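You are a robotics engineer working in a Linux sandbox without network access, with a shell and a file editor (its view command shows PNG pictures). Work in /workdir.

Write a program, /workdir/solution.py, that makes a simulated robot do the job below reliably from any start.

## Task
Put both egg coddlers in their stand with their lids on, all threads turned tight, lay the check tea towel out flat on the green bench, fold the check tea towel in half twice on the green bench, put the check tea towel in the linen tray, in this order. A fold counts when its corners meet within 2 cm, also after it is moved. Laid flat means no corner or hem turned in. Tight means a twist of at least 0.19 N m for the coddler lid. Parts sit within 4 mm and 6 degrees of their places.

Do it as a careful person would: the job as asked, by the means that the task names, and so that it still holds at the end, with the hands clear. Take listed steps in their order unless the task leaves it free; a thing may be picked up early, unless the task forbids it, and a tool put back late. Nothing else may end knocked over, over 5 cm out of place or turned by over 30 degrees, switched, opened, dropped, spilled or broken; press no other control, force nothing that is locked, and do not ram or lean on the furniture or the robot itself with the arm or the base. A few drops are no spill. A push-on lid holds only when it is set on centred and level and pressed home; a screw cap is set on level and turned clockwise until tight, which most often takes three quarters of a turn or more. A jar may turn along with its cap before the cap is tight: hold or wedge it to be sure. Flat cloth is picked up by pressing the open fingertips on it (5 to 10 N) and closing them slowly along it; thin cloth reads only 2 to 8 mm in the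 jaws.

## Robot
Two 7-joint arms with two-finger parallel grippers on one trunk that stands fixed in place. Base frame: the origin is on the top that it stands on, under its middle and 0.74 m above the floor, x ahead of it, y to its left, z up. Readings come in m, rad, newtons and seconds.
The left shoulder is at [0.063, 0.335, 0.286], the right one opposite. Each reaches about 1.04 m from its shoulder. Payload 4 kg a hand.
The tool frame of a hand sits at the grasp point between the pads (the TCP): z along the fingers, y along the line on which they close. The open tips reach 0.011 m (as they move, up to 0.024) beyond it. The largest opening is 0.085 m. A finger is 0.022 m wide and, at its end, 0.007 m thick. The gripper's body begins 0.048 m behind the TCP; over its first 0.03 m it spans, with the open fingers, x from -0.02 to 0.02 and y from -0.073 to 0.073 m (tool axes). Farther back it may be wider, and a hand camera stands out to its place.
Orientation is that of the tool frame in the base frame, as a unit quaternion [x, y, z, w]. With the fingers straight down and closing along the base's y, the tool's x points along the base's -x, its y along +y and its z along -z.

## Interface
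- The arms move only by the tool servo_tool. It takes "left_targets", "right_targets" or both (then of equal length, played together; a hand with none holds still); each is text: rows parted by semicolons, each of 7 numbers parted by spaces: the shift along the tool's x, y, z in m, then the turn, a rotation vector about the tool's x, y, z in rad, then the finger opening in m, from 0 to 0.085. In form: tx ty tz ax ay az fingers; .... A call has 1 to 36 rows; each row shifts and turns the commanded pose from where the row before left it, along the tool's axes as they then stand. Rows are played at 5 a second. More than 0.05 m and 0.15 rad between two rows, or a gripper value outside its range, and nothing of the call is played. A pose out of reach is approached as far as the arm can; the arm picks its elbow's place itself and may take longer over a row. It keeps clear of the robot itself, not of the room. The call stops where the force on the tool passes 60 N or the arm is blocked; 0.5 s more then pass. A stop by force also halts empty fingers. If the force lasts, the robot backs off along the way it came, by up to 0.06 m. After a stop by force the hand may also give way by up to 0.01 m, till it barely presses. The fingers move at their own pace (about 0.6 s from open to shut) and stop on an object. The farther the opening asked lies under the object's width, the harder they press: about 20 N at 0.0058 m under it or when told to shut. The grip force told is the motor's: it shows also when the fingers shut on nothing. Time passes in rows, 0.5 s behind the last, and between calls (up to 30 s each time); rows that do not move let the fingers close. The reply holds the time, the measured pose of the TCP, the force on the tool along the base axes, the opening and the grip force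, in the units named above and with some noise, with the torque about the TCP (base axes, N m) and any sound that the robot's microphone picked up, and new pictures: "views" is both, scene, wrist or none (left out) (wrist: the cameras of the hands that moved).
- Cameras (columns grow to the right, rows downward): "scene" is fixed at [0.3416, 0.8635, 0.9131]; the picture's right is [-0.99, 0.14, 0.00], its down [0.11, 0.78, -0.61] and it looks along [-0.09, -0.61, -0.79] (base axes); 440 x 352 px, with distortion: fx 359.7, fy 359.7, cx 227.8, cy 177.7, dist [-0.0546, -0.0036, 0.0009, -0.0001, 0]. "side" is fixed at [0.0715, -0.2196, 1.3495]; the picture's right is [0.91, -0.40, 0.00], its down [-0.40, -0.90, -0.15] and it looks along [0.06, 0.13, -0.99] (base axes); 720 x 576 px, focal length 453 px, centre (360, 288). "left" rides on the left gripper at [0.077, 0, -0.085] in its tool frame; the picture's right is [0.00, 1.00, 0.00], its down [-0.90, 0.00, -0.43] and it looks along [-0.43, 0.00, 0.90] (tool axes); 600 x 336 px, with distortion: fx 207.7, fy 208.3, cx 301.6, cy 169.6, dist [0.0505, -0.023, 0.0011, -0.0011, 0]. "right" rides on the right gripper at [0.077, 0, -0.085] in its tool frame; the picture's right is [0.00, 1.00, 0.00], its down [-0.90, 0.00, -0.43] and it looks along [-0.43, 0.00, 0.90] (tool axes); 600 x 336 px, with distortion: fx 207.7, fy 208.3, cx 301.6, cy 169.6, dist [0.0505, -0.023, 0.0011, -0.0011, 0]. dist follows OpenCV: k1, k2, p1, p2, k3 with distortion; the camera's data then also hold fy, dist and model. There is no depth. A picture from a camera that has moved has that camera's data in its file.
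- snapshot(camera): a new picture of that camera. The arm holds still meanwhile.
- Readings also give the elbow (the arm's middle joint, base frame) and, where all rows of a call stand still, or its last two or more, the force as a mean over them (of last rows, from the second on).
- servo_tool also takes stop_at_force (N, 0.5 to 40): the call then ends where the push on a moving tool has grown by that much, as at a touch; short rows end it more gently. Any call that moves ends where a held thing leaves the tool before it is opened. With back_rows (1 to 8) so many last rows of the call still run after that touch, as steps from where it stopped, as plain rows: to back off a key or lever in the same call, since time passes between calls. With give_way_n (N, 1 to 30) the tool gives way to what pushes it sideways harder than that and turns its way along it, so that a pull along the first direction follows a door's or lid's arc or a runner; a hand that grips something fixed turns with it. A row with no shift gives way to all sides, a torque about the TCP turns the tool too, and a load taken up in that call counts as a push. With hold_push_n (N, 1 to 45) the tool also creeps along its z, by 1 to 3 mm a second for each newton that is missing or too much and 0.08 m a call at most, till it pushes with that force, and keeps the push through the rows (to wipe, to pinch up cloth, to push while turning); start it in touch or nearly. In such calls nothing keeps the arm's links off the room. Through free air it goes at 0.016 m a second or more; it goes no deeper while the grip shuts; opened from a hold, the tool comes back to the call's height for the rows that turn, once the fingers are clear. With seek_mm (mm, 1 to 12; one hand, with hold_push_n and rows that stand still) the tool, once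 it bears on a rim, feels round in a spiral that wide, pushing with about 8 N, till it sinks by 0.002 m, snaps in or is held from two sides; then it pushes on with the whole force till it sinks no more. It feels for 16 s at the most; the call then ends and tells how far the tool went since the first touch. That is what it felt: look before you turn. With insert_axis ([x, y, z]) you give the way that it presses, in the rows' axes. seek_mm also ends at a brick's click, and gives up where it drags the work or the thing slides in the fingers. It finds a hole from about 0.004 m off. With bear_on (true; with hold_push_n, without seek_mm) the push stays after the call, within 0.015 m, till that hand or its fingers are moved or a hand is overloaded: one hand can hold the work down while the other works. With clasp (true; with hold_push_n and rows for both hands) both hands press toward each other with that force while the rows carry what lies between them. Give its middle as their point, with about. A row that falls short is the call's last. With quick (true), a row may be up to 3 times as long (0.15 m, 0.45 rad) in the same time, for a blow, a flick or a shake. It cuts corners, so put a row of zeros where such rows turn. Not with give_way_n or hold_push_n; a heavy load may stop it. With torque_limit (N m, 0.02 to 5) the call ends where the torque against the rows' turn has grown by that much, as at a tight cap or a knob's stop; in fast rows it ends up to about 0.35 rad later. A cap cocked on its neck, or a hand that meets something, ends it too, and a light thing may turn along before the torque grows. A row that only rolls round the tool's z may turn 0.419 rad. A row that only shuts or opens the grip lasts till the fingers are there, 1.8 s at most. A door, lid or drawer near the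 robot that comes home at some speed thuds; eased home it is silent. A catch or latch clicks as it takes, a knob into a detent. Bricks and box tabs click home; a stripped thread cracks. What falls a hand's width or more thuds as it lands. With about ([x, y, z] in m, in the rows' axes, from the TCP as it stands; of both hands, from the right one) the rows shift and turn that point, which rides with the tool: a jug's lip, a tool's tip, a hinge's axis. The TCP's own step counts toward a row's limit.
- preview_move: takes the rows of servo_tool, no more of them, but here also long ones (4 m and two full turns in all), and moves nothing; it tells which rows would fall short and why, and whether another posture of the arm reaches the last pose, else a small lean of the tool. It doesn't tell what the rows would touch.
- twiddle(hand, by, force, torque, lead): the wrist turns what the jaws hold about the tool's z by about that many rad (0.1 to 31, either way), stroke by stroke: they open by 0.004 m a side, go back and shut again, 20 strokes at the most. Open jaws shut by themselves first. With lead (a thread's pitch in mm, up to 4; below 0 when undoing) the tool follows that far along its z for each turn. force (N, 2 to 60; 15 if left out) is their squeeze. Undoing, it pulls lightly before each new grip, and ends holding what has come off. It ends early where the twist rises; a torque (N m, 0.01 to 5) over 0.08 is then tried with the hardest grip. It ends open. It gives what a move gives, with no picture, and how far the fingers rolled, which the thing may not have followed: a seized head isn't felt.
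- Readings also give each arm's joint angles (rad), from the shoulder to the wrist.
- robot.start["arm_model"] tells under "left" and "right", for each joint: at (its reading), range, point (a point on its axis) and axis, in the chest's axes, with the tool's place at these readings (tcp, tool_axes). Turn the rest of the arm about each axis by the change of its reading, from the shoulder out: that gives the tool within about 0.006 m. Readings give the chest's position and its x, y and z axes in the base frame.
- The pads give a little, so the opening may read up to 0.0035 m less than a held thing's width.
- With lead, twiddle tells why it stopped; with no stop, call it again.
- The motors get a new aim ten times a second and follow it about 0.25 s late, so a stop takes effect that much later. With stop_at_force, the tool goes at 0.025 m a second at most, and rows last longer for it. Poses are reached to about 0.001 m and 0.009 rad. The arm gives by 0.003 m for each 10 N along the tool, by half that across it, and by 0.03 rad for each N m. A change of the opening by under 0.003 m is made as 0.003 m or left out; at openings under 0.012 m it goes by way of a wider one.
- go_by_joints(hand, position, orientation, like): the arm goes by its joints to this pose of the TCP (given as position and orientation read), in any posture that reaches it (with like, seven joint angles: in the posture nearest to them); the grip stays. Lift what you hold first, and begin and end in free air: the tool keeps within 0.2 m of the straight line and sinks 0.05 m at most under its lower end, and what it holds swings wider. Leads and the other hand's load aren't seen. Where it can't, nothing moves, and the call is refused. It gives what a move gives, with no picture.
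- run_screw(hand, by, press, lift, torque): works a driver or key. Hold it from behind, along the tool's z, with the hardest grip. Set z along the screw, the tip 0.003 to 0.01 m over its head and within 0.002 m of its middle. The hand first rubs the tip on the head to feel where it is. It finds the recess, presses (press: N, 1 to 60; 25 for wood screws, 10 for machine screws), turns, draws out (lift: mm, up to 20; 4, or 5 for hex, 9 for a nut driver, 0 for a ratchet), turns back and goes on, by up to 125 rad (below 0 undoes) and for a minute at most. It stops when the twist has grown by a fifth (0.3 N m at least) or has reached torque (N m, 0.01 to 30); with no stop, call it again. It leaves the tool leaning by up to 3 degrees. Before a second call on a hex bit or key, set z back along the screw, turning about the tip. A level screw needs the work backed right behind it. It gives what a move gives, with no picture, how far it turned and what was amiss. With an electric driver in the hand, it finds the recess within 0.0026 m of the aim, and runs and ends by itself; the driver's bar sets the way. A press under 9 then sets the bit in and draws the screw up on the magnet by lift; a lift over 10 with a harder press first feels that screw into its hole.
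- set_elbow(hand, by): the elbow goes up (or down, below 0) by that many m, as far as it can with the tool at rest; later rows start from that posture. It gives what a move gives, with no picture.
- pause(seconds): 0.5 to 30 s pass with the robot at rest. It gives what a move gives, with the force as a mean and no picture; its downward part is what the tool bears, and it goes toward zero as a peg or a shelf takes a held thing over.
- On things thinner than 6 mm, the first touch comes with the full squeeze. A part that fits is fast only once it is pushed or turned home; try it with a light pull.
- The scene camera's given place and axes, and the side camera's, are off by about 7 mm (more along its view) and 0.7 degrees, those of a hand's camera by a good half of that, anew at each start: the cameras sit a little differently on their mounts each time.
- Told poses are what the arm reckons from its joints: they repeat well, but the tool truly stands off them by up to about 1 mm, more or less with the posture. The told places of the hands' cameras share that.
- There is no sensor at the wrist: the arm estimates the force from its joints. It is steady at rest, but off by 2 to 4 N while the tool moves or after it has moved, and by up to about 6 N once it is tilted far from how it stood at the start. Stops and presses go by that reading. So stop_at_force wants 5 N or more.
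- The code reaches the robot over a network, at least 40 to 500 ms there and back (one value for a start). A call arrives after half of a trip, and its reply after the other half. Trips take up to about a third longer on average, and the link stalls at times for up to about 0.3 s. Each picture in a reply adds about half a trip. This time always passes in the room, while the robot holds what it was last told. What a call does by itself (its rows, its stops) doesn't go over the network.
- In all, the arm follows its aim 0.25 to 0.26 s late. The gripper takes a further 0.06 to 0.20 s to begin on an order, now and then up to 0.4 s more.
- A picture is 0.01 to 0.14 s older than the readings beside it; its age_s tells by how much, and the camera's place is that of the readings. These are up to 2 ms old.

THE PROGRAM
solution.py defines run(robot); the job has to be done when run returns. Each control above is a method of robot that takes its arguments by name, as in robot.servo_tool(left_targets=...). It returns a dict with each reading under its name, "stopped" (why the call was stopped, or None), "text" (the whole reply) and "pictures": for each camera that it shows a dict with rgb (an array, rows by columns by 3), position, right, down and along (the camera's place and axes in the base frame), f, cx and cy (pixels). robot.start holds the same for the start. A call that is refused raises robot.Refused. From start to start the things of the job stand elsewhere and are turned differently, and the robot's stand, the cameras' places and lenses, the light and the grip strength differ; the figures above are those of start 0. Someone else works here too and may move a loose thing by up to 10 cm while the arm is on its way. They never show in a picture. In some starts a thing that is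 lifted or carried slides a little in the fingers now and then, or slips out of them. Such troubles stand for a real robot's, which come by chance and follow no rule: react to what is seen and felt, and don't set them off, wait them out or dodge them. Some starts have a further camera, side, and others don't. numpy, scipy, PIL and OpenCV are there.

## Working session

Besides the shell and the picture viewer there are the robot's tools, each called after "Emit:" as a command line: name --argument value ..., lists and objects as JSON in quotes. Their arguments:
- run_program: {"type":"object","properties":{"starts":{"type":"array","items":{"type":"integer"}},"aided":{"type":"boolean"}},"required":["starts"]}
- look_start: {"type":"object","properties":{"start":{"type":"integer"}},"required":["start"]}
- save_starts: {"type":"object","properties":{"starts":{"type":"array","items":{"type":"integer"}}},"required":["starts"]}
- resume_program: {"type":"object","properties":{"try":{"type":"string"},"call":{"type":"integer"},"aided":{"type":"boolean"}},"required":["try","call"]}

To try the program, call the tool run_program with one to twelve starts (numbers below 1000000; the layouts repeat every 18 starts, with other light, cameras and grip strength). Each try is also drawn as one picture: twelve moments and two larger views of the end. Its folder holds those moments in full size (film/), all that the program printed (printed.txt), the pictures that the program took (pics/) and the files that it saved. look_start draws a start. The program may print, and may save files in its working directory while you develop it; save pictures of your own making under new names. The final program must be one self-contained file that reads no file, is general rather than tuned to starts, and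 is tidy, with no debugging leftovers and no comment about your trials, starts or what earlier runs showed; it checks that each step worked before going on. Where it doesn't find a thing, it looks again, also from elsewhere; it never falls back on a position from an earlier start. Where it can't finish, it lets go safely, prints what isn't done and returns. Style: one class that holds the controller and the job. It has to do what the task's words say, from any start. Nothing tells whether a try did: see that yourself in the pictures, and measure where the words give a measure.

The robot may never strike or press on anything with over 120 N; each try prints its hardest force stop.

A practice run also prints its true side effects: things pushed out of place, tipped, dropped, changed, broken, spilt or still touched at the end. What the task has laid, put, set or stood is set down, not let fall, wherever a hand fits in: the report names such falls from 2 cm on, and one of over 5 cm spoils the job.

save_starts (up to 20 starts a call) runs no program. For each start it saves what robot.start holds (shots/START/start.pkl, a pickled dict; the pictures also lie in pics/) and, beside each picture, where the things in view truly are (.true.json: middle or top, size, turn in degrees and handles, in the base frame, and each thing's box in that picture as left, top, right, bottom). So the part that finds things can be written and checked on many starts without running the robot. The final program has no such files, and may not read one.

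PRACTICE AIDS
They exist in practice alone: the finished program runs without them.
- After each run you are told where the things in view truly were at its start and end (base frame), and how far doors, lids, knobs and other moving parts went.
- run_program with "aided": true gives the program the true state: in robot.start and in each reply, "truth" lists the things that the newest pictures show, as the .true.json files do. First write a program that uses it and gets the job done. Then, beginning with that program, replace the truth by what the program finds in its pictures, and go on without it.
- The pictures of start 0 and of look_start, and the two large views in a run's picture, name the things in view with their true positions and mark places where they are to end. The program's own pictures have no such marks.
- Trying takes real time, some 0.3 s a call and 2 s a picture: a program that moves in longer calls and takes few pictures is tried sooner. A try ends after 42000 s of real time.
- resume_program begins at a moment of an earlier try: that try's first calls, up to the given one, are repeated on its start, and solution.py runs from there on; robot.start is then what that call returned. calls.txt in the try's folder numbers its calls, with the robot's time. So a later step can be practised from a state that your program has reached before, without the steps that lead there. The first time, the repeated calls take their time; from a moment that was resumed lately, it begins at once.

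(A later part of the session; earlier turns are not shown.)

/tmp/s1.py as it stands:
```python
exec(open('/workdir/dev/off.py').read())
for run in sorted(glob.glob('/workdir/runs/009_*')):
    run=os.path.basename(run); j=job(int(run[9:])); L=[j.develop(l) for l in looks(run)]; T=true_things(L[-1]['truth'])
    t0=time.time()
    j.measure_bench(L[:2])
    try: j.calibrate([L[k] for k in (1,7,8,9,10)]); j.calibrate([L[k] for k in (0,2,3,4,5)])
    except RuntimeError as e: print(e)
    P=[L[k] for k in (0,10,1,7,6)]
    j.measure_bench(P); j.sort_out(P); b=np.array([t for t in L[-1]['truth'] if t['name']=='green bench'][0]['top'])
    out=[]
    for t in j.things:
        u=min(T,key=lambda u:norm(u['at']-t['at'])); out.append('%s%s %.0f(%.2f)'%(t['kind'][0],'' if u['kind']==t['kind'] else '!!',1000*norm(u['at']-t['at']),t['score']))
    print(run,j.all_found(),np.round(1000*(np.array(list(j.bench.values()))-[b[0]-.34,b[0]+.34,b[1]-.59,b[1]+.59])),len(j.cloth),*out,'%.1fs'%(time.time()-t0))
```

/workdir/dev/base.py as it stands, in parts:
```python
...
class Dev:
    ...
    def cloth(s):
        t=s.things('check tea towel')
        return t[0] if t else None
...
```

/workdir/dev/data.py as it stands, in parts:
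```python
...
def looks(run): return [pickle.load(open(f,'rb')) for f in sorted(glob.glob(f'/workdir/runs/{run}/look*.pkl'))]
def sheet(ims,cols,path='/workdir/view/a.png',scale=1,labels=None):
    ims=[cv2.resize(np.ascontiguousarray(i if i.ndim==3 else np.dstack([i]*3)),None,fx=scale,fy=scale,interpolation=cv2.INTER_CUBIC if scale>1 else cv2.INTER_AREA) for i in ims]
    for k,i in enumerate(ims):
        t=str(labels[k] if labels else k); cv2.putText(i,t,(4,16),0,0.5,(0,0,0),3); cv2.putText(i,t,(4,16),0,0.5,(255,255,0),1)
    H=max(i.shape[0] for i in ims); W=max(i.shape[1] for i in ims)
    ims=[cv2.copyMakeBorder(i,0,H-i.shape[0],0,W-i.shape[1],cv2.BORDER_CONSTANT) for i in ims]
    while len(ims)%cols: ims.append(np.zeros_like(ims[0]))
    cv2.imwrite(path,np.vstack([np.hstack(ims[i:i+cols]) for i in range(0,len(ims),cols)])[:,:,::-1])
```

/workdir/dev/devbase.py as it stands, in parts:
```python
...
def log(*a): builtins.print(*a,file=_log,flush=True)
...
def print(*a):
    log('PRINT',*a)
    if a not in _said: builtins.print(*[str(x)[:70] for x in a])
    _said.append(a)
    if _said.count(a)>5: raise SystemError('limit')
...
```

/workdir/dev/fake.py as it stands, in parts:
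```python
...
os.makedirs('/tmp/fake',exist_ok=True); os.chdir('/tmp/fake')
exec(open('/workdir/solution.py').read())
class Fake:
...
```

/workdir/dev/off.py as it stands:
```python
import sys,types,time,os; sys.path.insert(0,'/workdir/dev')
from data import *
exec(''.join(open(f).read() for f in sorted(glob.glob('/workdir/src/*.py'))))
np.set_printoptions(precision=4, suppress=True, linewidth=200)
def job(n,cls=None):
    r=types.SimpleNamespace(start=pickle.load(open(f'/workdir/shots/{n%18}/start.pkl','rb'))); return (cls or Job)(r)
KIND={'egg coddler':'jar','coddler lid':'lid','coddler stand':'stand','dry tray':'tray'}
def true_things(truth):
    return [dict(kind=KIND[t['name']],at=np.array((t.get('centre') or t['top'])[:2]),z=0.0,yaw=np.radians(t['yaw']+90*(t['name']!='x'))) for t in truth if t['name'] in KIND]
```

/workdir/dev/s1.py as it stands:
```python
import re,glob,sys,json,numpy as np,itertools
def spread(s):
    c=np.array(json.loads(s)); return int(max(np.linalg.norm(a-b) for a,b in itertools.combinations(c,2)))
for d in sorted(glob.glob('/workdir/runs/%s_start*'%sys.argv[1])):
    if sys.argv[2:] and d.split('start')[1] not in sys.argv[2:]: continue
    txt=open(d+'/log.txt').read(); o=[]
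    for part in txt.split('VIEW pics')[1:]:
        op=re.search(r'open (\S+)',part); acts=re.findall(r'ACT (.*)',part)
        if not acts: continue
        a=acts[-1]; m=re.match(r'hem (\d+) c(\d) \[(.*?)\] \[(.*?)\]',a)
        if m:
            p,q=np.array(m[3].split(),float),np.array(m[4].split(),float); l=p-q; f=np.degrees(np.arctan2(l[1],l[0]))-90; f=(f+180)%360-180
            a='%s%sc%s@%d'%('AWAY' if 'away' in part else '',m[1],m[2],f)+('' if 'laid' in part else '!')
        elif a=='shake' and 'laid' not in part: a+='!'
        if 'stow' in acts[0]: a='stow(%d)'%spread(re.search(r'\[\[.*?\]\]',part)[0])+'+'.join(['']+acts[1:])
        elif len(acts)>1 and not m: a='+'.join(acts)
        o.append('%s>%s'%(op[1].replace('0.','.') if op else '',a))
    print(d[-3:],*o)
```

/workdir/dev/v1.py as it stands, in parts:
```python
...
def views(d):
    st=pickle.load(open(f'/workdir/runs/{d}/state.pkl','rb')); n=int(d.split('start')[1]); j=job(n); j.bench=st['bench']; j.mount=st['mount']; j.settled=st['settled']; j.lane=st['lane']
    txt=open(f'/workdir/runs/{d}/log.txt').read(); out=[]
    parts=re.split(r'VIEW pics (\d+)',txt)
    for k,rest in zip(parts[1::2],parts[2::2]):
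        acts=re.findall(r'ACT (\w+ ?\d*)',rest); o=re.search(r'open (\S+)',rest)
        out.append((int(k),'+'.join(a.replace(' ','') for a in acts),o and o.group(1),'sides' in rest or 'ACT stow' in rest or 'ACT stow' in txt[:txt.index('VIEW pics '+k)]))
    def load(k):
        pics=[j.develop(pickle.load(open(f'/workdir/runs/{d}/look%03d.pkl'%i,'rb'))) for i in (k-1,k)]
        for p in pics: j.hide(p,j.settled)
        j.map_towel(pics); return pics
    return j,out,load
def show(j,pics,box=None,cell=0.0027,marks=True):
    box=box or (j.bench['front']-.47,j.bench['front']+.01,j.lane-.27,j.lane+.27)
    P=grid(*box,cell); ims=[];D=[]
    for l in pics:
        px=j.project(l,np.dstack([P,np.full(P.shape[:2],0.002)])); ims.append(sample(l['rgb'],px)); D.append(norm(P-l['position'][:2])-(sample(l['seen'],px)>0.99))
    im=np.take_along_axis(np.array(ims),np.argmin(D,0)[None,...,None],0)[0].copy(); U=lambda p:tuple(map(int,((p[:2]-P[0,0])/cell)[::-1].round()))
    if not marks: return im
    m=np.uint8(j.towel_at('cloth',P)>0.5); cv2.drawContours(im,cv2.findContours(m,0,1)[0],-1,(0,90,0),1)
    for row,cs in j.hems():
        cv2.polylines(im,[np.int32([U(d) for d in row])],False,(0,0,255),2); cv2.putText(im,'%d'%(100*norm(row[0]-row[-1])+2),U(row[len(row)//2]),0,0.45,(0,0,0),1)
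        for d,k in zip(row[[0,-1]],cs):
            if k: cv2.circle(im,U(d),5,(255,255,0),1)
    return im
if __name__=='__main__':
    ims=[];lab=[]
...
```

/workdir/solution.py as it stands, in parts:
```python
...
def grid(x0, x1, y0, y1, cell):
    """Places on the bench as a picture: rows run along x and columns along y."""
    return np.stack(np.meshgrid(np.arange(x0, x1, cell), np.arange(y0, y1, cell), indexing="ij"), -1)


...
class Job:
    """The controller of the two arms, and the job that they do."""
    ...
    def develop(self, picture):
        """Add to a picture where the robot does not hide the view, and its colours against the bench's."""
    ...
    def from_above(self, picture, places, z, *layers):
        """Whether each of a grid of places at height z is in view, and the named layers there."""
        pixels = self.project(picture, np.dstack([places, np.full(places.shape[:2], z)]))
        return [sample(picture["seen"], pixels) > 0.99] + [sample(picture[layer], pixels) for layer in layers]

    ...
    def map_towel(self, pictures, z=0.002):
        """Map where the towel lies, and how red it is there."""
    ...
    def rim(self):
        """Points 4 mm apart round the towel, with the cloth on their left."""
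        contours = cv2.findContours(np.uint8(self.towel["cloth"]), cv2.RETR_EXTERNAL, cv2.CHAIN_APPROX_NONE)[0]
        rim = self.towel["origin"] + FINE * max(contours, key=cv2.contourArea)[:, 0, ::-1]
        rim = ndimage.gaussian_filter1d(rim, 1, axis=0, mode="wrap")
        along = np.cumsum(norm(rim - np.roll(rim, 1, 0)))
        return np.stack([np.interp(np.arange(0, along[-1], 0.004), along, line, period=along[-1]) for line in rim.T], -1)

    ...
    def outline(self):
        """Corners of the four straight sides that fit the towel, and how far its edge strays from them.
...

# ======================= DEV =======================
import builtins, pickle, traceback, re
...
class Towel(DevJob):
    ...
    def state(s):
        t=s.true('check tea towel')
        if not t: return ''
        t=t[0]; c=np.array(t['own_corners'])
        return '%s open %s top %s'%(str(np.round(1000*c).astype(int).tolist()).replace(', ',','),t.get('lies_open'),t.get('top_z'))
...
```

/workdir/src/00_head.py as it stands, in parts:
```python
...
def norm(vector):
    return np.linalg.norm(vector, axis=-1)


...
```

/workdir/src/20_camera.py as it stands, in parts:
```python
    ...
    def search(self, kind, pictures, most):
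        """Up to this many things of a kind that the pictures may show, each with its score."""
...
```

Emit:
run_program --starts '[216,217,219,222,223,225,226,227,229,230,231,233]' --aided true

```text
start 216: the program ran to its end; ended at 916 s after 375 calls; force stops 0; side effects: none; picture: runs/037_start216/film.png
truly, at the start (base frame, m): coddler stand middle [0.172, 0.228, 0.01], turned -160.0 degrees; egg coddler middle [0.439, 0.31, 0.029], turned 176.0 degrees; egg coddler middle [0.455, 0.396, 0.029], turned 30.0 degrees; coddler lid middle [0.254, 0.41, 0.018], turned -158.0 degrees; coddler lid middle [0.309, 0.297, 0.018], turned 40.0 degrees; check tea towel middle [0.302, -0.044, 0.018], its own corners [[0.331, 0.069, 0.003], [0.247, 0.047, 0.001], [0.262, 0.001, 0.034], [0.377, -0.112, 0.001]], 24% lying open; green bench top [0.235, -0.05, 0.0], turned 90.0 degrees; dry tray top [0.339, -0.406, 0.006], turned 116.0 degrees
truly, at the end (base frame, m): coddler stand middle [0.172, 0.228, 0.01], turned -160.0 degrees; egg coddler middle [0.184, 0.193, 0.041], turned -52.0 degrees; egg coddler middle [0.16, 0.263, 0.041], turned -159.0 degrees; coddler lid middle [0.184, 0.193, 0.079], turned 154.0 degrees; coddler lid middle [0.16, 0.263, 0.079], turned -133.0 degrees; check tea towel middle [0.338, -0.4, 0.01], its own corners [[0.396, -0.282, 0.007], [0.393, -0.295, 0.017], [0.391, -0.291, 0.012], [0.398, -0.283, 0.01]], 27% lying open; green bench top [0.235, -0.05, 0.0], turned 90.0 degrees; dry tray top [0.339, -0.406, 0.006], turned 116.0 degrees; linen tray middle [0.339, -0.406, 0.015], turned 116.0 degrees

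start 217: the program ran to its end; ended at 850 s after 410 calls; force stops 0; side effects: none; picture: runs/037_start217/film.png
truly, at the start (base frame, m): coddler stand middle [0.287, 0.205, 0.01], turned 6.0 degrees; egg coddler middle [0.385, 0.14, 0.029], turned 111.0 degrees; egg coddler middle [0.151, 0.212, 0.029], turned 119.0 degrees; coddler lid middle [0.225, 0.377, 0.018], turned -158.0 degrees; coddler lid middle [0.338, 0.357, 0.018], turned -104.0 degrees; check tea towel middle [0.319, -0.029, 0.02], its own corners [[0.38, 0.07, 0.004], [0.291, 0.074, 0.001], [0.296, 0.003, 0.059], [0.435, -0.127, 0.001]], 27% lying open; green bench top [0.185, -0.05, 0.0], turned 90.0 degrees; dry tray top [0.276, -0.392, 0.006], turned 78.0 degrees
truly, at the end (base frame, m): coddler stand middle [0.284, 0.208, 0.01], turned 8.0 degrees; egg coddler middle [0.279, 0.244, 0.041], turned -150.0 degrees; egg coddler middle [0.288, 0.173, 0.041], turned -146.0 degrees; coddler lid middle [0.288, 0.173, 0.079], turned 56.0 degrees; coddler lid middle [0.279, 0.244, 0.079], turned -140.0 degrees; check tea towel middle [0.282, -0.394, 0.011], its own corners [[0.405, -0.365, 0.015], [0.388, -0.325, 0.014], [0.398, -0.351, 0.013], [0.406, -0.347, 0.007]], 27% lying open; green bench top [0.185, -0.05, 0.0], turned 90.0 degrees; dry tray top [0.277, -0.39, 0.006], turned 77.0 degrees; linen tray middle [0.277, -0.39, 0.015], turned 77.0 degrees

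start 219: the program ran to its end; ended at 767 s after 357 calls; force stops 0; side effects: none; picture: runs/037_start219/film.png
truly, at the start (base frame, m): coddler stand middle [0.233, 0.194, 0.01], turned -174.0 degrees; egg coddler middle [0.306, 0.331, 0.029], turned 108.0 degrees; egg coddler middle [0.43, 0.091, 0.029], turned -15.0 degrees; coddler lid middle [0.303, 0.452, 0.018], turned -150.0 degrees; coddler lid middle [0.397, 0.296, 0.018], turned 34.0 degrees; check tea towel middle [0.267, -0.042, 0.018], its own corners [[0.324, 0.052, 0.013], [0.251, 0.08, 0.001], [0.256, 0.006, 0.039], [0.321, -0.195, 0.001]], 26% lying open; green bench top [0.185, -0.05, 0.0], turned 90.0 degrees; dry tray top [0.335, -0.372, 0.006], turned 68.0 degrees; linen tray middle [0.335, -0.372, 0.015], turned 68.0 degrees
truly, at the end (base frame, m): coddler stand middle [0.233, 0.194, 0.01], turned -174.0 degrees; egg coddler middle [0.237, 0.157, 0.041], turned -170.0 degrees; egg coddler middle [0.228, 0.23, 0.041], turned -170.0 degrees; coddler lid middle [0.237, 0.157, 0.079], turned 114.0 degrees; coddler lid middle [0.228, 0.23, 0.079], turned -33.0 degrees; check tea towel middle [0.334, -0.375, 0.01], its own corners [[0.453, -0.341, 0.011], [0.465, -0.347, 0.01], [0.464, -0.343, 0.007], [0.447, -0.343, 0.013]], 27% lying open; green bench top [0.185, -0.05, 0.0], turned 90.0 degrees; dry tray top [0.336, -0.374, 0.006], turned 69.0 degrees; linen tray middle [0.336, -0.374, 0.015], turned 69.0 degrees

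start 222: the program ran to its end; ended at 1119 s after 419 calls; force stops 0; side effects: none; picture: runs/037_start222/film.png
truly, at the start (base frame, m): coddler stand middle [0.388, 0.156, 0.01], turned -58.0 degrees; egg coddler middle [0.222, 0.311, 0.029], turned -88.0 degrees; egg coddler middle [0.329, 0.336, 0.029], turned 21.0 degrees; coddler lid middle [0.442, 0.28, 0.018], turned -55.0 degrees; coddler lid middle [0.448, 0.433, 0.018], turned -32.0 degrees; check tea towel middle [0.382, -0.102, 0.018], its own corners [[0.45, -0.004, 0.01], [0.367, 0.015, 0.001], [0.339, -0.024, 0.001], [0.396, -0.266, 0.001]], 27% lying open; green bench top [0.235, -0.05, 0.0], turned 90.0 degrees; dry tray top [0.391, -0.386, 0.006], turned 62.0 degrees
truly, at the end (base frame, m): coddler stand middle [0.387, 0.156, 0.01], turned -58.0 degrees; egg coddler middle [0.417, 0.174, 0.041], turned 99.0 degrees; egg coddler middle [0.355, 0.136, 0.041], turned 71.0 degrees; coddler lid middle [0.355, 0.136, 0.079], turned 130.0 degrees; coddler lid middle [0.417, 0.174, 0.079], turned -41.0 degrees; check tea towel middle [0.392, -0.399, 0.01], its own corners [[0.504, -0.403, 0.028], [0.523, -0.379, 0.007], [0.524, -0.374, 0.009], [0.518, -0.371, 0.011]], 27% lying open; green bench top [0.235, -0.05, 0.0], turned 90.0 degrees; dry tray top [0.393, -0.386, 0.006], turned 63.0 degrees; linen tray middle [0.393, -0.386, 0.015], turned 63.0 degrees

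start 223: the program ran to its end; ended at 1055 s after 451 calls; force stops 0; side effects: none; picture: runs/037_start223/film.png
truly, at the start (base frame, m): coddler stand middle [0.317, 0.423, 0.01], turned -25.0 degrees; egg coddler middle [0.093, 0.165, 0.029], turned 59.0 degrees; egg coddler middle [0.393, 0.076, 0.029], turned 106.0 degrees; coddler lid middle [0.492, 0.2, 0.018], turned -167.0 degrees; coddler lid middle [0.483, 0.333, 0.018], turned -73.0 degrees; check tea towel middle [0.368, -0.141, 0.02], its own corners [[0.368, -0.029, 0.005], [0.293, -0.061, 0.001], [0.345, -0.124, 0.061], [0.486, -0.209, 0.001]], 25% lying open; green bench top [0.235, -0.05, 0.0], turned 90.0 degrees; dry tray top [0.297, -0.435, 0.006], turned 76.0 degrees
truly, at the end (base frame, m): coddler stand middle [0.315, 0.422, 0.01], turned -24.0 degrees; egg coddler middle [0.328, 0.454, 0.041], turned -127.0 degrees; egg coddler middle [0.3, 0.388, 0.041], turned -144.0 degrees; coddler lid middle [0.3, 0.388, 0.079], turned 136.0 degrees; coddler lid middle [0.328, 0.454, 0.079], turned -124.0 degrees; check tea towel middle [0.385, 0.0, 0.002], its own corners [[0.256, 0.218, 0.001], [0.54, 0.215, 0.001], [0.534, -0.22, 0.001], [0.257, -0.213, 0.001]], 91% lying open; green bench top [0.235, -0.05, 0.0], turned 90.0 degrees; dry tray top [0.297, -0.435, 0.006], turned 76.0 degrees
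Trying again: the hands were held up.
FAILED : raise SystemError('limit')
                         ^^^^^^^^^^^^^^^^^^^^^^^^^^
SystemError: limit

start 225: the program ran to its end; ended at 1004 s after 450 calls; force stops 0; side effects: none; picture: runs/037_start225/film.png
truly, at the start (base frame, m): coddler stand middle [0.445, 0.294, 0.01], turned -162.0 degrees; egg coddler middle [0.21, 0.293, 0.029], turned 111.0 degrees; egg coddler middle [0.315, 0.312, 0.029], turned -66.0 degrees; coddler lid middle [0.388, 0.481, 0.018], turned -75.0 degrees; coddler lid middle [0.205, 0.513, 0.018], turned -36.0 degrees; check tea towel middle [0.325, 0.011, 0.02], its own corners [[0.392, 0.099, 0.005], [0.311, 0.126, 0.001], [0.293, 0.044, 0.052], [0.392, -0.085, 0.001]], 25% lying open; green bench top [0.235, 0.0, 0.0], turned 90.0 degrees; dry tray top [0.378, -0.295, 0.006], turned 89.0 degrees; linen tray middle [0.378, -0.295, 0.015], turned 89.0 degrees
truly, at the end (base frame, m): coddler stand middle [0.445, 0.294, 0.01], turned -162.0 degrees; egg coddler middle [0.457, 0.261, 0.041], turned 53.0 degrees; egg coddler middle [0.433, 0.329, 0.041], turned 78.0 degrees; coddler lid middle [0.433, 0.329, 0.079], turned -127.0 degrees; coddler lid middle [0.457, 0.261, 0.079], turned 26.0 degrees; check tea towel middle [0.379, -0.297, 0.01], its own corners [[0.478, -0.221, 0.012], [0.487, -0.219, 0.009], [0.487, -0.221, 0.007], [0.469, -0.221, 0.014]], 27% lying open; green bench top [0.235, 0.0, 0.0], turned 90.0 degrees; dry tray top [0.377, -0.294, 0.006], turned 89.0 degrees; linen tray middle [0.377, -0.294, 0.015], turned 89.0 degrees

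start 226: the program ran to its end; ended at 840 s after 356 calls; force stops 0; side effects: none; picture: runs/037_start226/film.png
truly, at the start (base frame, m): coddler stand middle [0.149, 0.109, 0.01], turned -48.0 degrees; egg coddler middle [0.376, 0.311, 0.029], turned 159.0 degrees; egg coddler middle [0.23, 0.337, 0.029], turned -177.0 degrees; coddler lid middle [0.349, 0.192, 0.018], turned -161.0 degrees; coddler lid middle [0.398, 0.428, 0.018], turned 79.0 degrees; check tea towel middle [0.309, -0.013, 0.017], its own corners [[0.391, 0.074, 0.005], [0.307, 0.096, 0.001], [0.277, 0.044, 0.022], [0.369, -0.128, 0.001]], 27% lying open; green bench top [0.235, -0.05, 0.0], turned 90.0 degrees; dry tray top [0.301, -0.405, 0.006], turned 110.0 degrees
truly, at the end (base frame, m): coddler stand middle [0.147, 0.11, 0.01], turned -48.0 degrees; egg coddler middle [0.174, 0.134, 0.041], turned -133.0 degrees; egg coddler middle [0.119, 0.087, 0.041], turned -145.0 degrees; coddler lid middle [0.119, 0.087, 0.079], turned 126.0 degrees; coddler lid middle [0.174, 0.134, 0.079], turned -17.0 degrees; check tea towel middle [0.304, -0.4, 0.01], its own corners [[0.363, -0.295, 0.016], [0.384, -0.298, 0.007], [0.381, -0.293, 0.008], [0.365, -0.291, 0.014]], 27% lying open; green bench top [0.235, -0.05, 0.0], turned 90.0 degrees; dry tray top [0.298, -0.403, 0.006], turned 110.0 degrees; linen tray middle [0.298, -0.403, 0.015], turned 110.0 degrees

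start 227: the program ran to its end; ended at 1158 s after 542 calls; force stops 0; side effects: none; picture: runs/037_start227/film.png
truly, at the start (base frame, m): coddler stand middle [0.315, 0.295, 0.01], turned 90.0 degrees; egg coddler middle [0.209, 0.144, 0.029], turned -68.0 degrees; egg coddler middle [0.208, 0.404, 0.029], turned -143.0 degrees; coddler lid middle [0.522, 0.264, 0.018], turned 27.0 degrees; coddler lid middle [0.357, 0.493, 0.018], turned 81.0 degrees; check tea towel middle [0.308, 0.002, 0.018], its own corners [[0.331, 0.125, 0.002], [0.242, 0.114, 0.001], [0.239, 0.024, 0.001], [0.403, -0.125, 0.001]], 28% lying open; green bench top [0.235, 0.0, 0.0], turned 90.0 degrees; dry tray top [0.367, -0.272, 0.006], turned 86.0 degrees; linen tray middle [0.367, -0.272, 0.015], turned 86.0 degrees
truly, at the end (base frame, m): coddler stand middle [0.315, 0.296, 0.01], turned 90.0 degrees; egg coddler middle [0.278, 0.297, 0.041], turned 74.0 degrees; egg coddler middle [0.352, 0.296, 0.041], turned 39.0 degrees; coddler lid middle [0.278, 0.297, 0.079], turned 9.0 degrees; coddler lid middle [0.352, 0.296, 0.079], turned 171.0 degrees; check tea towel middle [0.366, -0.279, 0.009], its own corners [[0.479, -0.213, 0.007], [0.463, -0.22, 0.022], [0.476, -0.216, 0.015], [0.478, -0.21, 0.008]], 26% lying open; green bench top [0.235, 0.0, 0.0], turned 90.0 degrees; dry tray top [0.368, -0.274, 0.006], turned 86.0 degrees; linen tray middle [0.368, -0.274, 0.015], turned 86.0 degrees
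Trying again: the jar is not where it was.
Trying again: the grip on the lid failed.

start 229: the program ran to its end; ended at 1040 s after 433 calls; force stops 0; side effects: none; picture: runs/037_start229/film.png
truly, at the start (base frame, m): coddler stand middle [0.338, 0.19, 0.01], turned 159.0 degrees; egg coddler middle [0.204, 0.492, 0.029], turned 26.0 degrees; egg coddler middle [0.203, 0.406, 0.029], turned 88.0 degrees; coddler lid middle [0.386, 0.402, 0.018], turned -138.0 degrees; coddler lid middle [0.176, 0.218, 0.018], turned -93.0 degrees; check tea towel middle [0.339, -0.028, 0.019], its own corners [[0.393, 0.067, 0.006], [0.308, 0.068, 0.001], [0.338, -0.05, 0.066], [0.446, -0.109, 0.004]], 25% lying open; green bench top [0.235, 0.0, 0.0], turned 90.0 degrees; dry tray top [0.347, -0.326, 0.006], turned 75.0 degrees
truly, at the end (base frame, m): coddler stand middle [0.338, 0.19, 0.01], turned 159.0 degrees; egg coddler middle [0.35, 0.225, 0.041], turned 103.0 degrees; egg coddler middle [0.326, 0.156, 0.041], turned 31.0 degrees; coddler lid middle [0.35, 0.225, 0.079], turned -166.0 degrees; coddler lid middle [0.326, 0.156, 0.079], turned 75.0 degrees; check tea towel middle [0.35, -0.326, 0.01], its own corners [[0.477, -0.279, 0.007], [0.46, -0.283, 0.014], [0.459, -0.267, 0.009], [0.476, -0.287, 0.009]], 27% lying open; green bench top [0.235, 0.0, 0.0], turned 90.0 degrees; dry tray top [0.349, -0.326, 0.006], turned 76.0 degrees; linen tray middle [0.349, -0.326, 0.015], turned 76.0 degrees
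Trying again: the grip on the lid failed.
Trying again: a finger met the bench's edge.

start 230: the program ran to its end; ended at 1023 s after 436 calls; force stops 0; side effects: none; picture: runs/037_start230/film.png
truly, at the start (base frame, m): coddler stand middle [0.335, 0.437, 0.01], turned 76.0 degrees; egg coddler middle [0.257, 0.552, 0.029], turned 33.0 degrees; egg coddler middle [-0.009, 0.559, 0.029], turned -120.0 degrees; coddler lid middle [0.352, 0.695, 0.018], turned 175.0 degrees; coddler lid middle [0.083, 0.68, 0.018], turned 138.0 degrees; check tea towel middle [0.232, 0.213, 0.021], its own corners [[0.304, 0.303, 0.003], [0.213, 0.316, 0.001], [0.193, 0.248, 0.053], [0.327, 0.124, 0.002]], 25% lying open; green bench top [0.135, 0.2, 0.0], turned 90.0 degrees; dry tray top [0.244, -0.099, 0.006], turned 83.0 degrees; linen tray middle [0.244, -0.099, 0.015], turned 83.0 degrees
truly, at the end (base frame, m): coddler stand middle [0.335, 0.437, 0.01], turned 76.0 degrees; egg coddler middle [0.301, 0.445, 0.041], turned 155.0 degrees; egg coddler middle [0.37, 0.427, 0.041], turned -28.0 degrees; coddler lid middle [0.301, 0.445, 0.079], turned 162.0 degrees; coddler lid middle [0.37, 0.427, 0.079], turned 110.0 degrees; check tea towel middle [0.428, 0.039, -0.026], its own corners [[0.495, -0.176, -0.123], [0.297, -0.177, 0.001], [0.296, 0.256, 0.001], [0.487, 0.253, -0.126]], 62% lying open; green bench top [0.135, 0.2, 0.0], turned 90.0 degrees; dry tray top [0.325, -0.313, 0.006], turned 90.0 degrees
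Trying again: the hands were held up.
FAILED : raise SystemError('limit')
                         ^^^^^^^^^^^^^^^^^^^^^^^^^^
SystemError: limit

start 231: the program ran to its end; ended at 950 s after 399 calls; force stops 0; side effects: none; picture: runs/037_start231/film.png
truly, at the start (base frame, m): coddler stand middle [0.201, 0.205, 0.01], turned -16.0 degrees; egg coddler middle [0.208, 0.376, 0.029], turned -99.0 degrees; egg coddler middle [0.284, 0.479, 0.029], turned -91.0 degrees; coddler lid middle [0.332, 0.342, 0.018], turned -147.0 degrees; coddler lid middle [0.381, 0.459, 0.018], turned 8.0 degrees; check tea towel middle [0.324, -0.034, 0.02], its own corners [[0.315, 0.077, 0.012], [0.246, 0.032, 0.001], [0.254, -0.006, 0.001], [0.437, -0.108, 0.001]], 23% lying open; green bench top [0.235, 0.0, 0.0], turned 90.0 degrees; dry tray top [0.287, -0.413, 0.006], turned 97.0 degrees
truly, at the end (base frame, m): coddler stand middle [0.201, 0.205, 0.01], turned -16.0 degrees; egg coddler middle [0.192, 0.169, 0.041], turned 118.0 degrees; egg coddler middle [0.21, 0.24, 0.041], turned 102.0 degrees; coddler lid middle [0.21, 0.24, 0.079], turned -59.0 degrees; coddler lid middle [0.192, 0.169, 0.079], turned 151.0 degrees; check tea towel middle [0.495, -0.073, -0.008], its own corners [[0.614, -0.235, -0.06], [0.349, -0.226, 0.015], [0.353, 0.144, 0.001], [0.589, 0.131, -0.078]], 74% lying open; green bench top [0.235, 0.0, 0.0], turned 90.0 degrees; dry tray top [0.427, -0.454, 0.006], turned 90.0 degrees
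FAILED : raise SystemError('limit')
                         ^^^^^^^^^^^^^^^^^^^^^^^^^^
SystemError: limit

start 233: the program ran to its end; ended at 959 s after 414 calls; force stops 0; side effects: none; picture: runs/037_start233/film.png
truly, at the start (base frame, m): coddler stand middle [0.174, 0.094, 0.01], turned -15.0 degrees; egg coddler middle [0.281, 0.302, 0.029], turned 160.0 degrees; egg coddler middle [0.331, 0.101, 0.029], turned -116.0 degrees; coddler lid middle [0.447, 0.333, 0.018], turned -4.0 degrees; coddler lid middle [0.426, 0.22, 0.018], turned 43.0 degrees; check tea towel middle [0.247, -0.13, 0.02], its own corners [[0.242, -0.021, 0.008], [0.184, -0.094, 0.001], [0.213, -0.094, 0.031], [0.368, -0.195, 0.001]], 23% lying open; green bench top [0.185, -0.05, 0.0], turned 90.0 degrees; dry tray top [0.299, -0.41, 0.006], turned 58.0 degrees; linen tray middle [0.299, -0.41, 0.015], turned 58.0 degrees
truly, at the end (base frame, m): coddler stand middle [0.173, 0.094, 0.01], turned -15.0 degrees; egg coddler middle [0.164, 0.06, 0.041], turned 149.0 degrees; egg coddler middle [0.181, 0.128, 0.041], turned -28.0 degrees; coddler lid middle [0.164, 0.06, 0.079], turned -121.0 degrees; coddler lid middle [0.181, 0.128, 0.079], turned -34.0 degrees; check tea towel middle [0.303, -0.409, 0.01], its own corners [[0.428, -0.394, 0.015], [0.429, -0.39, 0.017], [0.426, -0.39, 0.02], [0.426, -0.4, 0.007]], 27% lying open; green bench top [0.185, -0.05, 0.0], turned 90.0 degrees; dry tray top [0.303, -0.407, 0.006], turned 59.0 degrees; linen tray middle [0.303, -0.407, 0.015], turned 59.0 degrees
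```

```bash
cd /workdir; python3 dev/s1.py 037; python3 dev/f2.py 037; cat > dev/end.py <<'E'
import re,glob,sys,json,numpy as np,itertools
for d in sorted(glob.glob('/workdir/runs/%s_start*'%sys.argv[1])):
    t=open(d+'/log.txt').read(); m=re.findall(r'END (\S+) (\[\[.*?\]\])',t)
    if m:
        c=np.array(json.loads(m[-1][1])); print(d[-3:],m[-1][0],'3D',int(max(np.linalg.norm(a-b) for a,b in itertools.combinations(c,2))),'2D',int(max(np.linalg.norm((a-b)[:2]) for a,b in itertools.combinations(c,2))),c.tolist())
E
python3 dev/end.py 037
```

```text
216 .24>shake .53>35c2@-179 .84>AWAY42c2@179 .78>drag 1.0>fold1 .5>19c1@-71 .6>30c2@-88 .86>34c1@-90 .94>AWAY41c2@179 .78>drag .99>fold1 .5>fold2 .26>stow(14)+drag
217 .27>shake! .27>shake .55>27c1@-116 .71>35c1@95 .88>AWAY42c2@-178 .8>drag 1.0>fold1 .51>fold2+drag .27>stow(42)+drag
219 .26>shake! .27>shake! .27>shake .55>24c1@117 .6>35c1@-98 .96>AWAY42c2@179 .81>drag 1.0>fold1 .51>fold2 .27>stow(16)+drag
222 .27>shake! .28>shake! .28>shake .55>21c1@-114 .76>AWAY40c2@91 .72>35c1@0 .86>36c2@-178 .73>36c2@179 .79>AWAY40c2@-179 .77>drag 1.0>fold1 .51>fold2 .27>stow(56)+drag
223 .25>shake .6>AWAY43c2@-179 .81>drag .99>fold1 .51>25c1@19 .52>18c1@-80 .57>30c1@-88! .93>39c1@87 .96>AWAY43c2@-179 .76>drag .99>fold1 .5>21c2@-70 .6>30c2@-89 .95>AWAY42c2@90 .89>AWAY42c2@-179 .76>drag
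225 .25>shake .56>31c2@166 .51>24c1@112 .72>39c1@93 .97>AWAY42c2@179 .78>drag 1.0>fold1 .98>AWAY42c2@178 .79>drag 1.0>fold1 .5>fold2+drag .26>stow(17)+drag
226 .27>shake .39>27c0@-2 .5>33c2@172 .79>39c2@179 .83>AWAY40c2@179 .82>drag .99>fold1 .51>fold2 .27>stow(26)+drag .26>stow(29)
227 .28>shake .55>27c1@-116 .84>AWAY39c2@92 .75>drag .92>38c2@-178 .78>35c1@175 .83>39c2@179 .78>26c2@-92 .83>40c1@-89 .94>AWAY41c2@-179 .77>drag 1.0>fold1 .51>fold2 .26>stow(24)+drag
229 .25>shake .48>28c2@-176 .49>26c2@-111 .94>39c2@-87! .92>41c1@-88 .97>fold1 .85>36c2@178 .89>AWAY42c2@179 .82>drag .99>fold1 .51>fold2 .27>stow(27)+drag .26>stow(30)
230 .25>shake .58>AWAY42c2@-178 .67>drag 1.0>fold1 .29>shake .57>35c0@135! .81>AWAY41c2@169 .61>drag .99>fold1 .5>29c1@17 .51>29c1@-180 .49>30c0@1 .41>32c1@-3 .44>hem 19 c1 [0.3671 0.109 ] [0.2177 0.2061]+shake .63>38c2@-158 .9>AWAY42c2@178
231 .23>shake! .23>shake .39>23c1@166 .58>26c1@-90 .83>40c1@-91 .92>AWAY43c2@178 .78>drag .99>fold1 .51>26c1@17 .49>30c2@-171 .44>25c1@117 .9>39c2@-91 .82>AWAY39c2@-178 .73>drag .92>AWAY39c2@178
233 .23>shake .44>36c2@-170 .44>25c1@-115 .79>29c0@-86 .64>36c2@176 .69>27c2@-92! .68>27c2@-91 .92>37c0@-89 .97>AWAY42c2@178 .82>drag .98>fold1 .49>fold2+drag .26>stow(14)+drag
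216 droop -27 nip b/t [5,2,-1] [7,1,0] 0.0023 | base moved [-5,0,0] L2 [4,-2,1] L3 [-2,-8,4] L4 [-4,-11,8] => 14
217 droop -20 nip b/t [2,4,-2] [-15,-14,-2] 0.0020 | base moved [-8,-2,0] L2 [7,-20,12] L3 [-19,13,8] L4 [-5,-9,7] => 42
219 droop -24 nip b/t [7,7,-3] [8,4,-1] 0.0025 | base moved [-5,-3,0] L2 [4,-4,2] L3 [-5,-4,3] L4 [-12,-8,5] => 16
222 droop -29 nip b/t [7,1,0] [-21,3,-49] 0.0021 | base moved [-3,-2,1] L2 [-2,-3,-1] L3 [-12,-50,23] L4 [-4,-2,5] => 56
225 droop -20 nip b/t [-5,5,-2] [1,8,-3] 0.0023 | base moved [-5,-7,0] L2 [2,0,1] L3 [-1,-5,4] L4 [-14,-2,6] => 17
226 droop -18 nip b/t [2,-1,1] [-6,-4,2] 0.0024 | base moved [-3,-5,0] L2 [1,-7,0] L3 [-20,7,8] L4 [-15,9,6] => 26
227 droop -28 nip b/t [-6,6,-3] [4,3,-1] 0.0029 | base moved [-5,0,0] L2 [2,-1,1] L3 [3,-11,14] L4 [-7,-16,18] => 24
229 droop -14 nip b/t [0,3,-1] [-10,-8,4] 0.0024 | base moved [-3,0,0] L2 [5,-10,1] L3 [-17,7,1] L4 [-12,-9,8] => 27
233 droop -24 nip b/t [6,-14,5] [6,-7,3] 0.0027 | base moved [-4,3,0] L2 [1,6,4] L3 [3,13,6] L4 [1,11,9] => 14
216 916.0 3D 16 2D 13 [[396, -282, 7], [393, -295, 17], [391, -291, 12], [398, -283, 10]]
217 849.7 3D 43 2D 43 [[405, -365, 15], [388, -325, 14], [398, -351, 13], [406, -347, 7]]
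219 767.4 3D 18 2D 18 [[453, -341, 11], [465, -347, 10], [464, -343, 7], [447, -343, 13]]
222 1118.8 3D 40 2D 35 [[504, -403, 28], [523, -379, 7], [524, -374, 9], [518, -371, 11]]
225 1003.6 3D 19 2D 18 [[478, -221, 12], [487, -219, 9], [487, -221, 7], [469, -221, 14]]
226 840.4 3D 23 2D 21 [[363, -295, 16], [384, -298, 7], [381, -293, 8], [365, -291, 14]]
227 1158.2 3D 23 2D 18 [[479, -213, 7], [463, -220, 22], [476, -216, 15], [478, -210, 8]]
229 1040.4 3D 26 2D 26 [[477, -279, 7], [460, -283, 14], [459, -267, 9], [476, -287, 9]]
233 958.7 3D 16 2D 10 [[428, -394, 15], [429, -390, 17], [426, -390, 20], [426, -400, 7]]
```

```bash
cd /workdir; cat > dev/f1.py <<'E'
"""fold-1 results"""
import re,glob,sys,json,numpy as np
for d in sorted(glob.glob('/workdir/runs/%s_start*'%sys.argv[1])):
    txt=open(d+'/log.txt').read()
    for m in re.finditer('ACT fold1',txt):
        rest=txt[m.end():]; v=re.search(r'VIEW pics (\d+) (\[\[.*?\]\]) open (\S+) top (\S+)\n(.*)\n(.*)',rest)
        if not v: continue
        before=re.findall(r'sides (.*)',txt[:m.start()])[-1]
        c=np.array(json.loads(v[2]),float); o=np.argsort(-c[:,1]); f=lambda a:str(np.int32(a).tolist()).replace(' ','')
        pairs=[p[np.argsort(c[p,2])] for p in (o[:2],o[2:])]
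        g=lambda s:re.sub(r'-?\d\.\d*',lambda m:'%.0f'%(1000*float(m[0])),re.sub(' +',' ',s))
        print(d[-3:],'pic',v[1],'flat',g(before),'| L',f(c[pairs[0][0]]),f(c[pairs[0][1]]-c[pairs[0][0]]),'R',f(c[pairs[1][0]]),f(c[pairs[1][1]]-c[pairs[1][0]]),v[3],g(v[5]),'OK' if 'fold2' in v[6] else 'xx')
E
python3 dev/f1.py 037; python3 dev/f1.py 036
```

```text
216 pic 43 flat [-1 -3 4 -1] stray 9 | L [521,164,1] [8,0,1] R [610,-134,-28] [8,-1,7] 0.5  sides [1 0 1 0] stray 15 xx
216 pic 57 flat [-0 -4 2 0] stray 7 | L [527,164,1] [4,-1,1] R [610,-138,-27] [3,1,5] 0.5  sides [1 1 1 1] stray 6 OK
217 pic 55 flat [ 2 -0 1 -2] stray 9 | L [451,160,1] [13,-19,17] R [568,-130,-18] [-6,-24,12] 0.51  sides [-1 -1 -1 -1] stray 9 OK
219 pic 54 flat [ 5 -2 2 1] stray 6 | L [473,152,1] [4,-4,5] R [559,-151,-24] [5,-1,4] 0.51  sides [-2 6 -2 6] stray 7 OK
222 pic 61 flat [-0 2 3 -3] stray 7 | L [527,113,1] [0,-4,0] R [598,-190,-33] [12,6,4] 0.51  sides [-1 3 -1 3] stray 4 OK
223 pic 44 flat [ 4 5 -1 -2] stray 8 | L [509,176,1] [17,-14,0] R [615,-138,-31] [-2,21,4] 0.51  sides [-6 -1 -6 -1] stray 14 xx
223 pic 60 flat [ 1 3 -3 1] stray 7 | L [532,163,1] [-2,6,1] R [614,-133,-38] [0,0,12] 0.5  sides [-2 4 -2 4] stray 13 xx
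225 pic 54 flat [-2 -1 4 2] stray 6 | L [563,196,1] [-315,-3,0] R [242,-219,1] [314,-15,0] 0.98  sides [98 112 101 103] stray 9 xx
225 pic 62 flat [-2 -0 5 0] stray 8 | L [531,155,1] [2,1,1] R [609,-151,-5] [4,6,1] 0.5  sides [2 2 2 2] stray 8 OK
226 pic 48 flat [ 4 -1 -0 0] stray 8 | L [525,164,1] [4,-5,0] R [616,-136,-18] [-3,-7,3] 0.51  sides [-0 3 -0 3] stray 6 OK
227 pic 79 flat [ 2 0 -2 1] stray 7 | L [527,161,1] [3,0,1] R [602,-138,-28] [7,1,4] 0.51  sides [-0 1 -0 1] stray 6 OK
229 pic 57 flat [-6 -2 -4 1] stray 9 | L [229,68,1] [308,-6,0] R [212,-294,3] [314,-16,1] 0.85  sides [98 58 88 54] stray 22 xx
229 pic 67 flat [ 1 3 1 -3] stray 9 | L [522,139,1] [9,-9,2] R [616,-163,-14] [-3,-12,7] 0.51  sides [3 2 3 2 ] stray 9 OK
230 pic 45 flat [ 3 -2 -1 -0] stray 7 | L [414,143,1] [-26,-16,0] R [340,-38,1] [-149,24,3] 0.29  sides [ 51 -163 -3 -118] stray 41 xx
230 pic 57 flat [ 1 -6 3 -1] stray 6 | L [422,192,2] [6,-7,0] R [505,-109,-27] [11,-4,9] 0.5  sides [-2 1 -2 1] stray 16 xx
231 pic 55 flat [-3 1 -1 -1] stray 7 | L [504,171,1] [24,-16,6] R [614,-146,-24] [-1,26,2] 0.51  sides [-16 -3 -16 -3] stray 17 xx
233 pic 58 flat [-8 -4 1 -3] stray 5 | L [475,171,1] [-1,7,8] R [557,-124,-39] [3,7,9] 0.49  sides [-5 -12 -5 -12] stray 4 OK
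200 pic 52 flat [-7 -2 -7 -3] stray 8 | L [476,165,4] [1,-4,3] R [561,-136,-28] [5,0,6] 0.5  sides [-2 1 -2 1] stray 6 OK
202 pic 49 flat [-4 -7 -0 -4] stray 8 | L [485,166,1] [1,-3,2] R [559,-139,-26] [6,3,2] 0.51  sides [1 2 1 2] stray 6 OK
203 pic 52 flat [-1 -5 -2 -2] stray 8 | L [526,164,1] [1,4,1] R [615,-137,-20] [-2,4,3] 0.51  sides [-2 -4 -2 -4] stray 4 OK
205 pic 50 flat [ 0 -0 0 -1] stray 6 | L [520,168,1] [5,-3,2] R [613,-132,-25] [4,-1,5] 0.51  sides [-1 4 -1 4] stray 5 OK
206 pic 46 flat [ 1 0 -3 0] stray 6 | L [563,176,1] [-311,4,3] R [570,-222,1] [-316,-6,5] 0.92  sides [100 83 94 93] stray 6 xx
206 pic 52 flat [ 0 -1 -6 4] stray 7 | L [505,166,1] [6,6,1] R [617,-125,-15] [3,0,4] 0.51  sides [2 2 2 2] stray 5 OK
206 pic 83 flat [ 1 2 -2 0] stray 6 | L [523,163,1] [-2,6,4] R [616,-136,-20] [1,7,1] 0.51  sides [ 0 -0 0 -0] stray 5 OK
206 pic 98 flat [-6 3 -8 -2] stray 12 | L [537,159,1] [-3,5,1] R [613,-145,-23] [1,12,2] 0.5  sides [-5 -5 -5 -5] stray 6 xx
209 pic 51 flat [ 1 2 -1 -0] stray 11 | L [526,162,1] [1,7,1] R [598,-137,-29] [14,12,15] 0.51  sides [-0 2 -0 2] stray 5 OK
214 pic 61 flat [ 1 -6 -7 0] stray 4 | L [420,186,1] [5,2,1] R [507,-111,-24] [11,1,6] 0.51  sides [-2 2 -2 2] stray 4 OK
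215 pic 56 flat [-8 -8 -1 -5] stray 5 | L [473,158,1] [6,-3,0] R [558,-145,-24] [2,2,2] 0.51  sides [-2 1 -2 1] stray 6 OK
```

```bash
cd /workdir; cat dev/v1.py; cat > dev/v2.py <<'E'
"""v2.py RUN start:pic ... : top-down sheet of the two pictures ending at pic, with true corners"""
import sys,pickle,os
exec(open('/workdir/solution.py').read().split('# ======================= DEV')[0])
class R: pass
def job(d):
    r=R(); r.start=pickle.load(open('/workdir/shots/0/start.pkl','rb')); j=Job(r); st=pickle.load(open(d+'/state.pkl','rb')); j.__dict__.update(st); j.things=list(j.settled); return j
def load(j,d,n): return j.develop(pickle.load(open(d+'/look%03d.pkl'%n,'rb')))
if __name__=='__main__':
  tiles=[]
  for a in sys.argv[2:]:
    s,n=a.split(':'); n=int(n); d='/workdir/runs/%s_start%s'%(sys.argv[1],s); j=job(d); P=[load(j,d,k) for k in (n-1,n)]
    c=np.array([t for t in P[1]['truth'] if t['name']=='check tea towel'][0]['own_corners'])
    j.map_towel(P); m=j.cloth.mean(0); cell=.0009; pl=grid(m[0]-.17,m[0]+.19,m[1]-.22,m[1]+.22,cell)
    V=[j.from_above(p,pl,.003,'rgb') for p in P]; w=np.array([norm(pl-p['position'][:2])-v[0] for p,v in zip(P,V)]).argmin(0)
    im=np.where(w[...,None]==0,V[0][1],V[1][1]).copy(); px=lambda q:tuple(np.int32((q[:2]-pl[0,0])[::-1]/cell).tolist())
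    for q in c: cv2.circle(im,px(q),3,(255,0,255),-1)
    o,stray=j.outline(); cv2.polylines(im,[np.int32([px(q) for q in o])],True,(0,0,255),1)
    for q in j.rim(): cv2.circle(im,px(q),1,(255,255,0),-1)
    im=im[::-1,::-1].copy(); cv2.putText(im,'%s %.0f'%(a,1000*stray),(5,18),0,.6,(255,255,255),2); tiles.append(im[:398,:486])
  while len(tiles)%3: tiles.append(0*tiles[0])
  cv2.imwrite('/workdir/view/a.png',np.vstack([np.hstack(tiles[i:i+3]) for i in range(0,len(tiles),3)])[:,:,::-1])
E
python3 dev/v2.py 037 216:43 217:55 223:44 223:60 230:57 231:55 229:67 226:48 222:61
```

```text
"""sheet of the views of a run: python3 dev/v1.py RUN start..."""
exec(open('/workdir/dev/t7.py').read().split("if __name__")[0])
import re
def views(d):
    st=pickle.load(open(f'/workdir/runs/{d}/state.pkl','rb')); n=int(d.split('start')[1]); j=job(n); j.bench=st['bench']; j.mount=st['mount']; j.settled=st['settled']; j.lane=st['lane']
    txt=open(f'/workdir/runs/{d}/log.txt').read(); out=[]
    parts=re.split(r'VIEW pics (\d+)',txt)
    for k,rest in zip(parts[1::2],parts[2::2]):
        acts=re.findall(r'ACT (\w+ ?\d*)',rest); o=re.search(r'open (\S+)',rest)
        out.append((int(k),'+'.join(a.replace(' ','') for a in acts),o and o.group(1),'sides' in rest or 'ACT stow' in rest or 'ACT stow' in txt[:txt.index('VIEW pics '+k)]))
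    def load(k):
        pics=[j.develop(pickle.load(open(f'/workdir/runs/{d}/look%03d.pkl'%i,'rb'))) for i in (k-1,k)]
        for p in pics: j.hide(p,j.settled)
        j.map_towel(pics); return pics
    return j,out,load
def show(j,pics,box=None,cell=0.0027,marks=True):
    box=box or (j.bench['front']-.47,j.bench['front']+.01,j.lane-.27,j.lane+.27)
    P=grid(*box,cell); ims=[];D=[]
    for l in pics:
        px=j.project(l,np.dstack([P,np.full(P.shape[:2],0.002)])); ims.append(sample(l['rgb'],px)); D.append(norm(P-l['position'][:2])-(sample(l['seen'],px)>0.99))
    im=np.take_along_axis(np.array(ims),np.argmin(D,0)[None,...,None],0)[0].copy(); U=lambda p:tuple(map(int,((p[:2]-P[0,0])/cell)[::-1].round()))
    if not marks: return im
    m=np.uint8(j.towel_at('cloth',P)>0.5); cv2.drawContours(im,cv2.findContours(m,0,1)[0],-1,(0,90,0),1)
    for row,cs in j.hems():
        cv2.polylines(im,[np.int32([U(d) for d in row])],False,(0,0,255),2); cv2.putText(im,'%d'%(100*norm(row[0]-row[-1])+2),U(row[len(row)//2]),0,0.45,(0,0,0),1)
        for d,k in zip(row[[0,-1]],cs):
            if k: cv2.circle(im,U(d),5,(255,255,0),1)
    return im
if __name__=='__main__':
    ims=[];lab=[]
    for n in sys.argv[2:]:
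        j,out,load=views(f'{sys.argv[1]}_start{n}')
        for k,a,o,use in out:
            if use: ims.append(show(j,load(k))); lab.append(f'{n} p{k} {o} {a}'[:24])
    sheet(ims,8,labels=lab)
```

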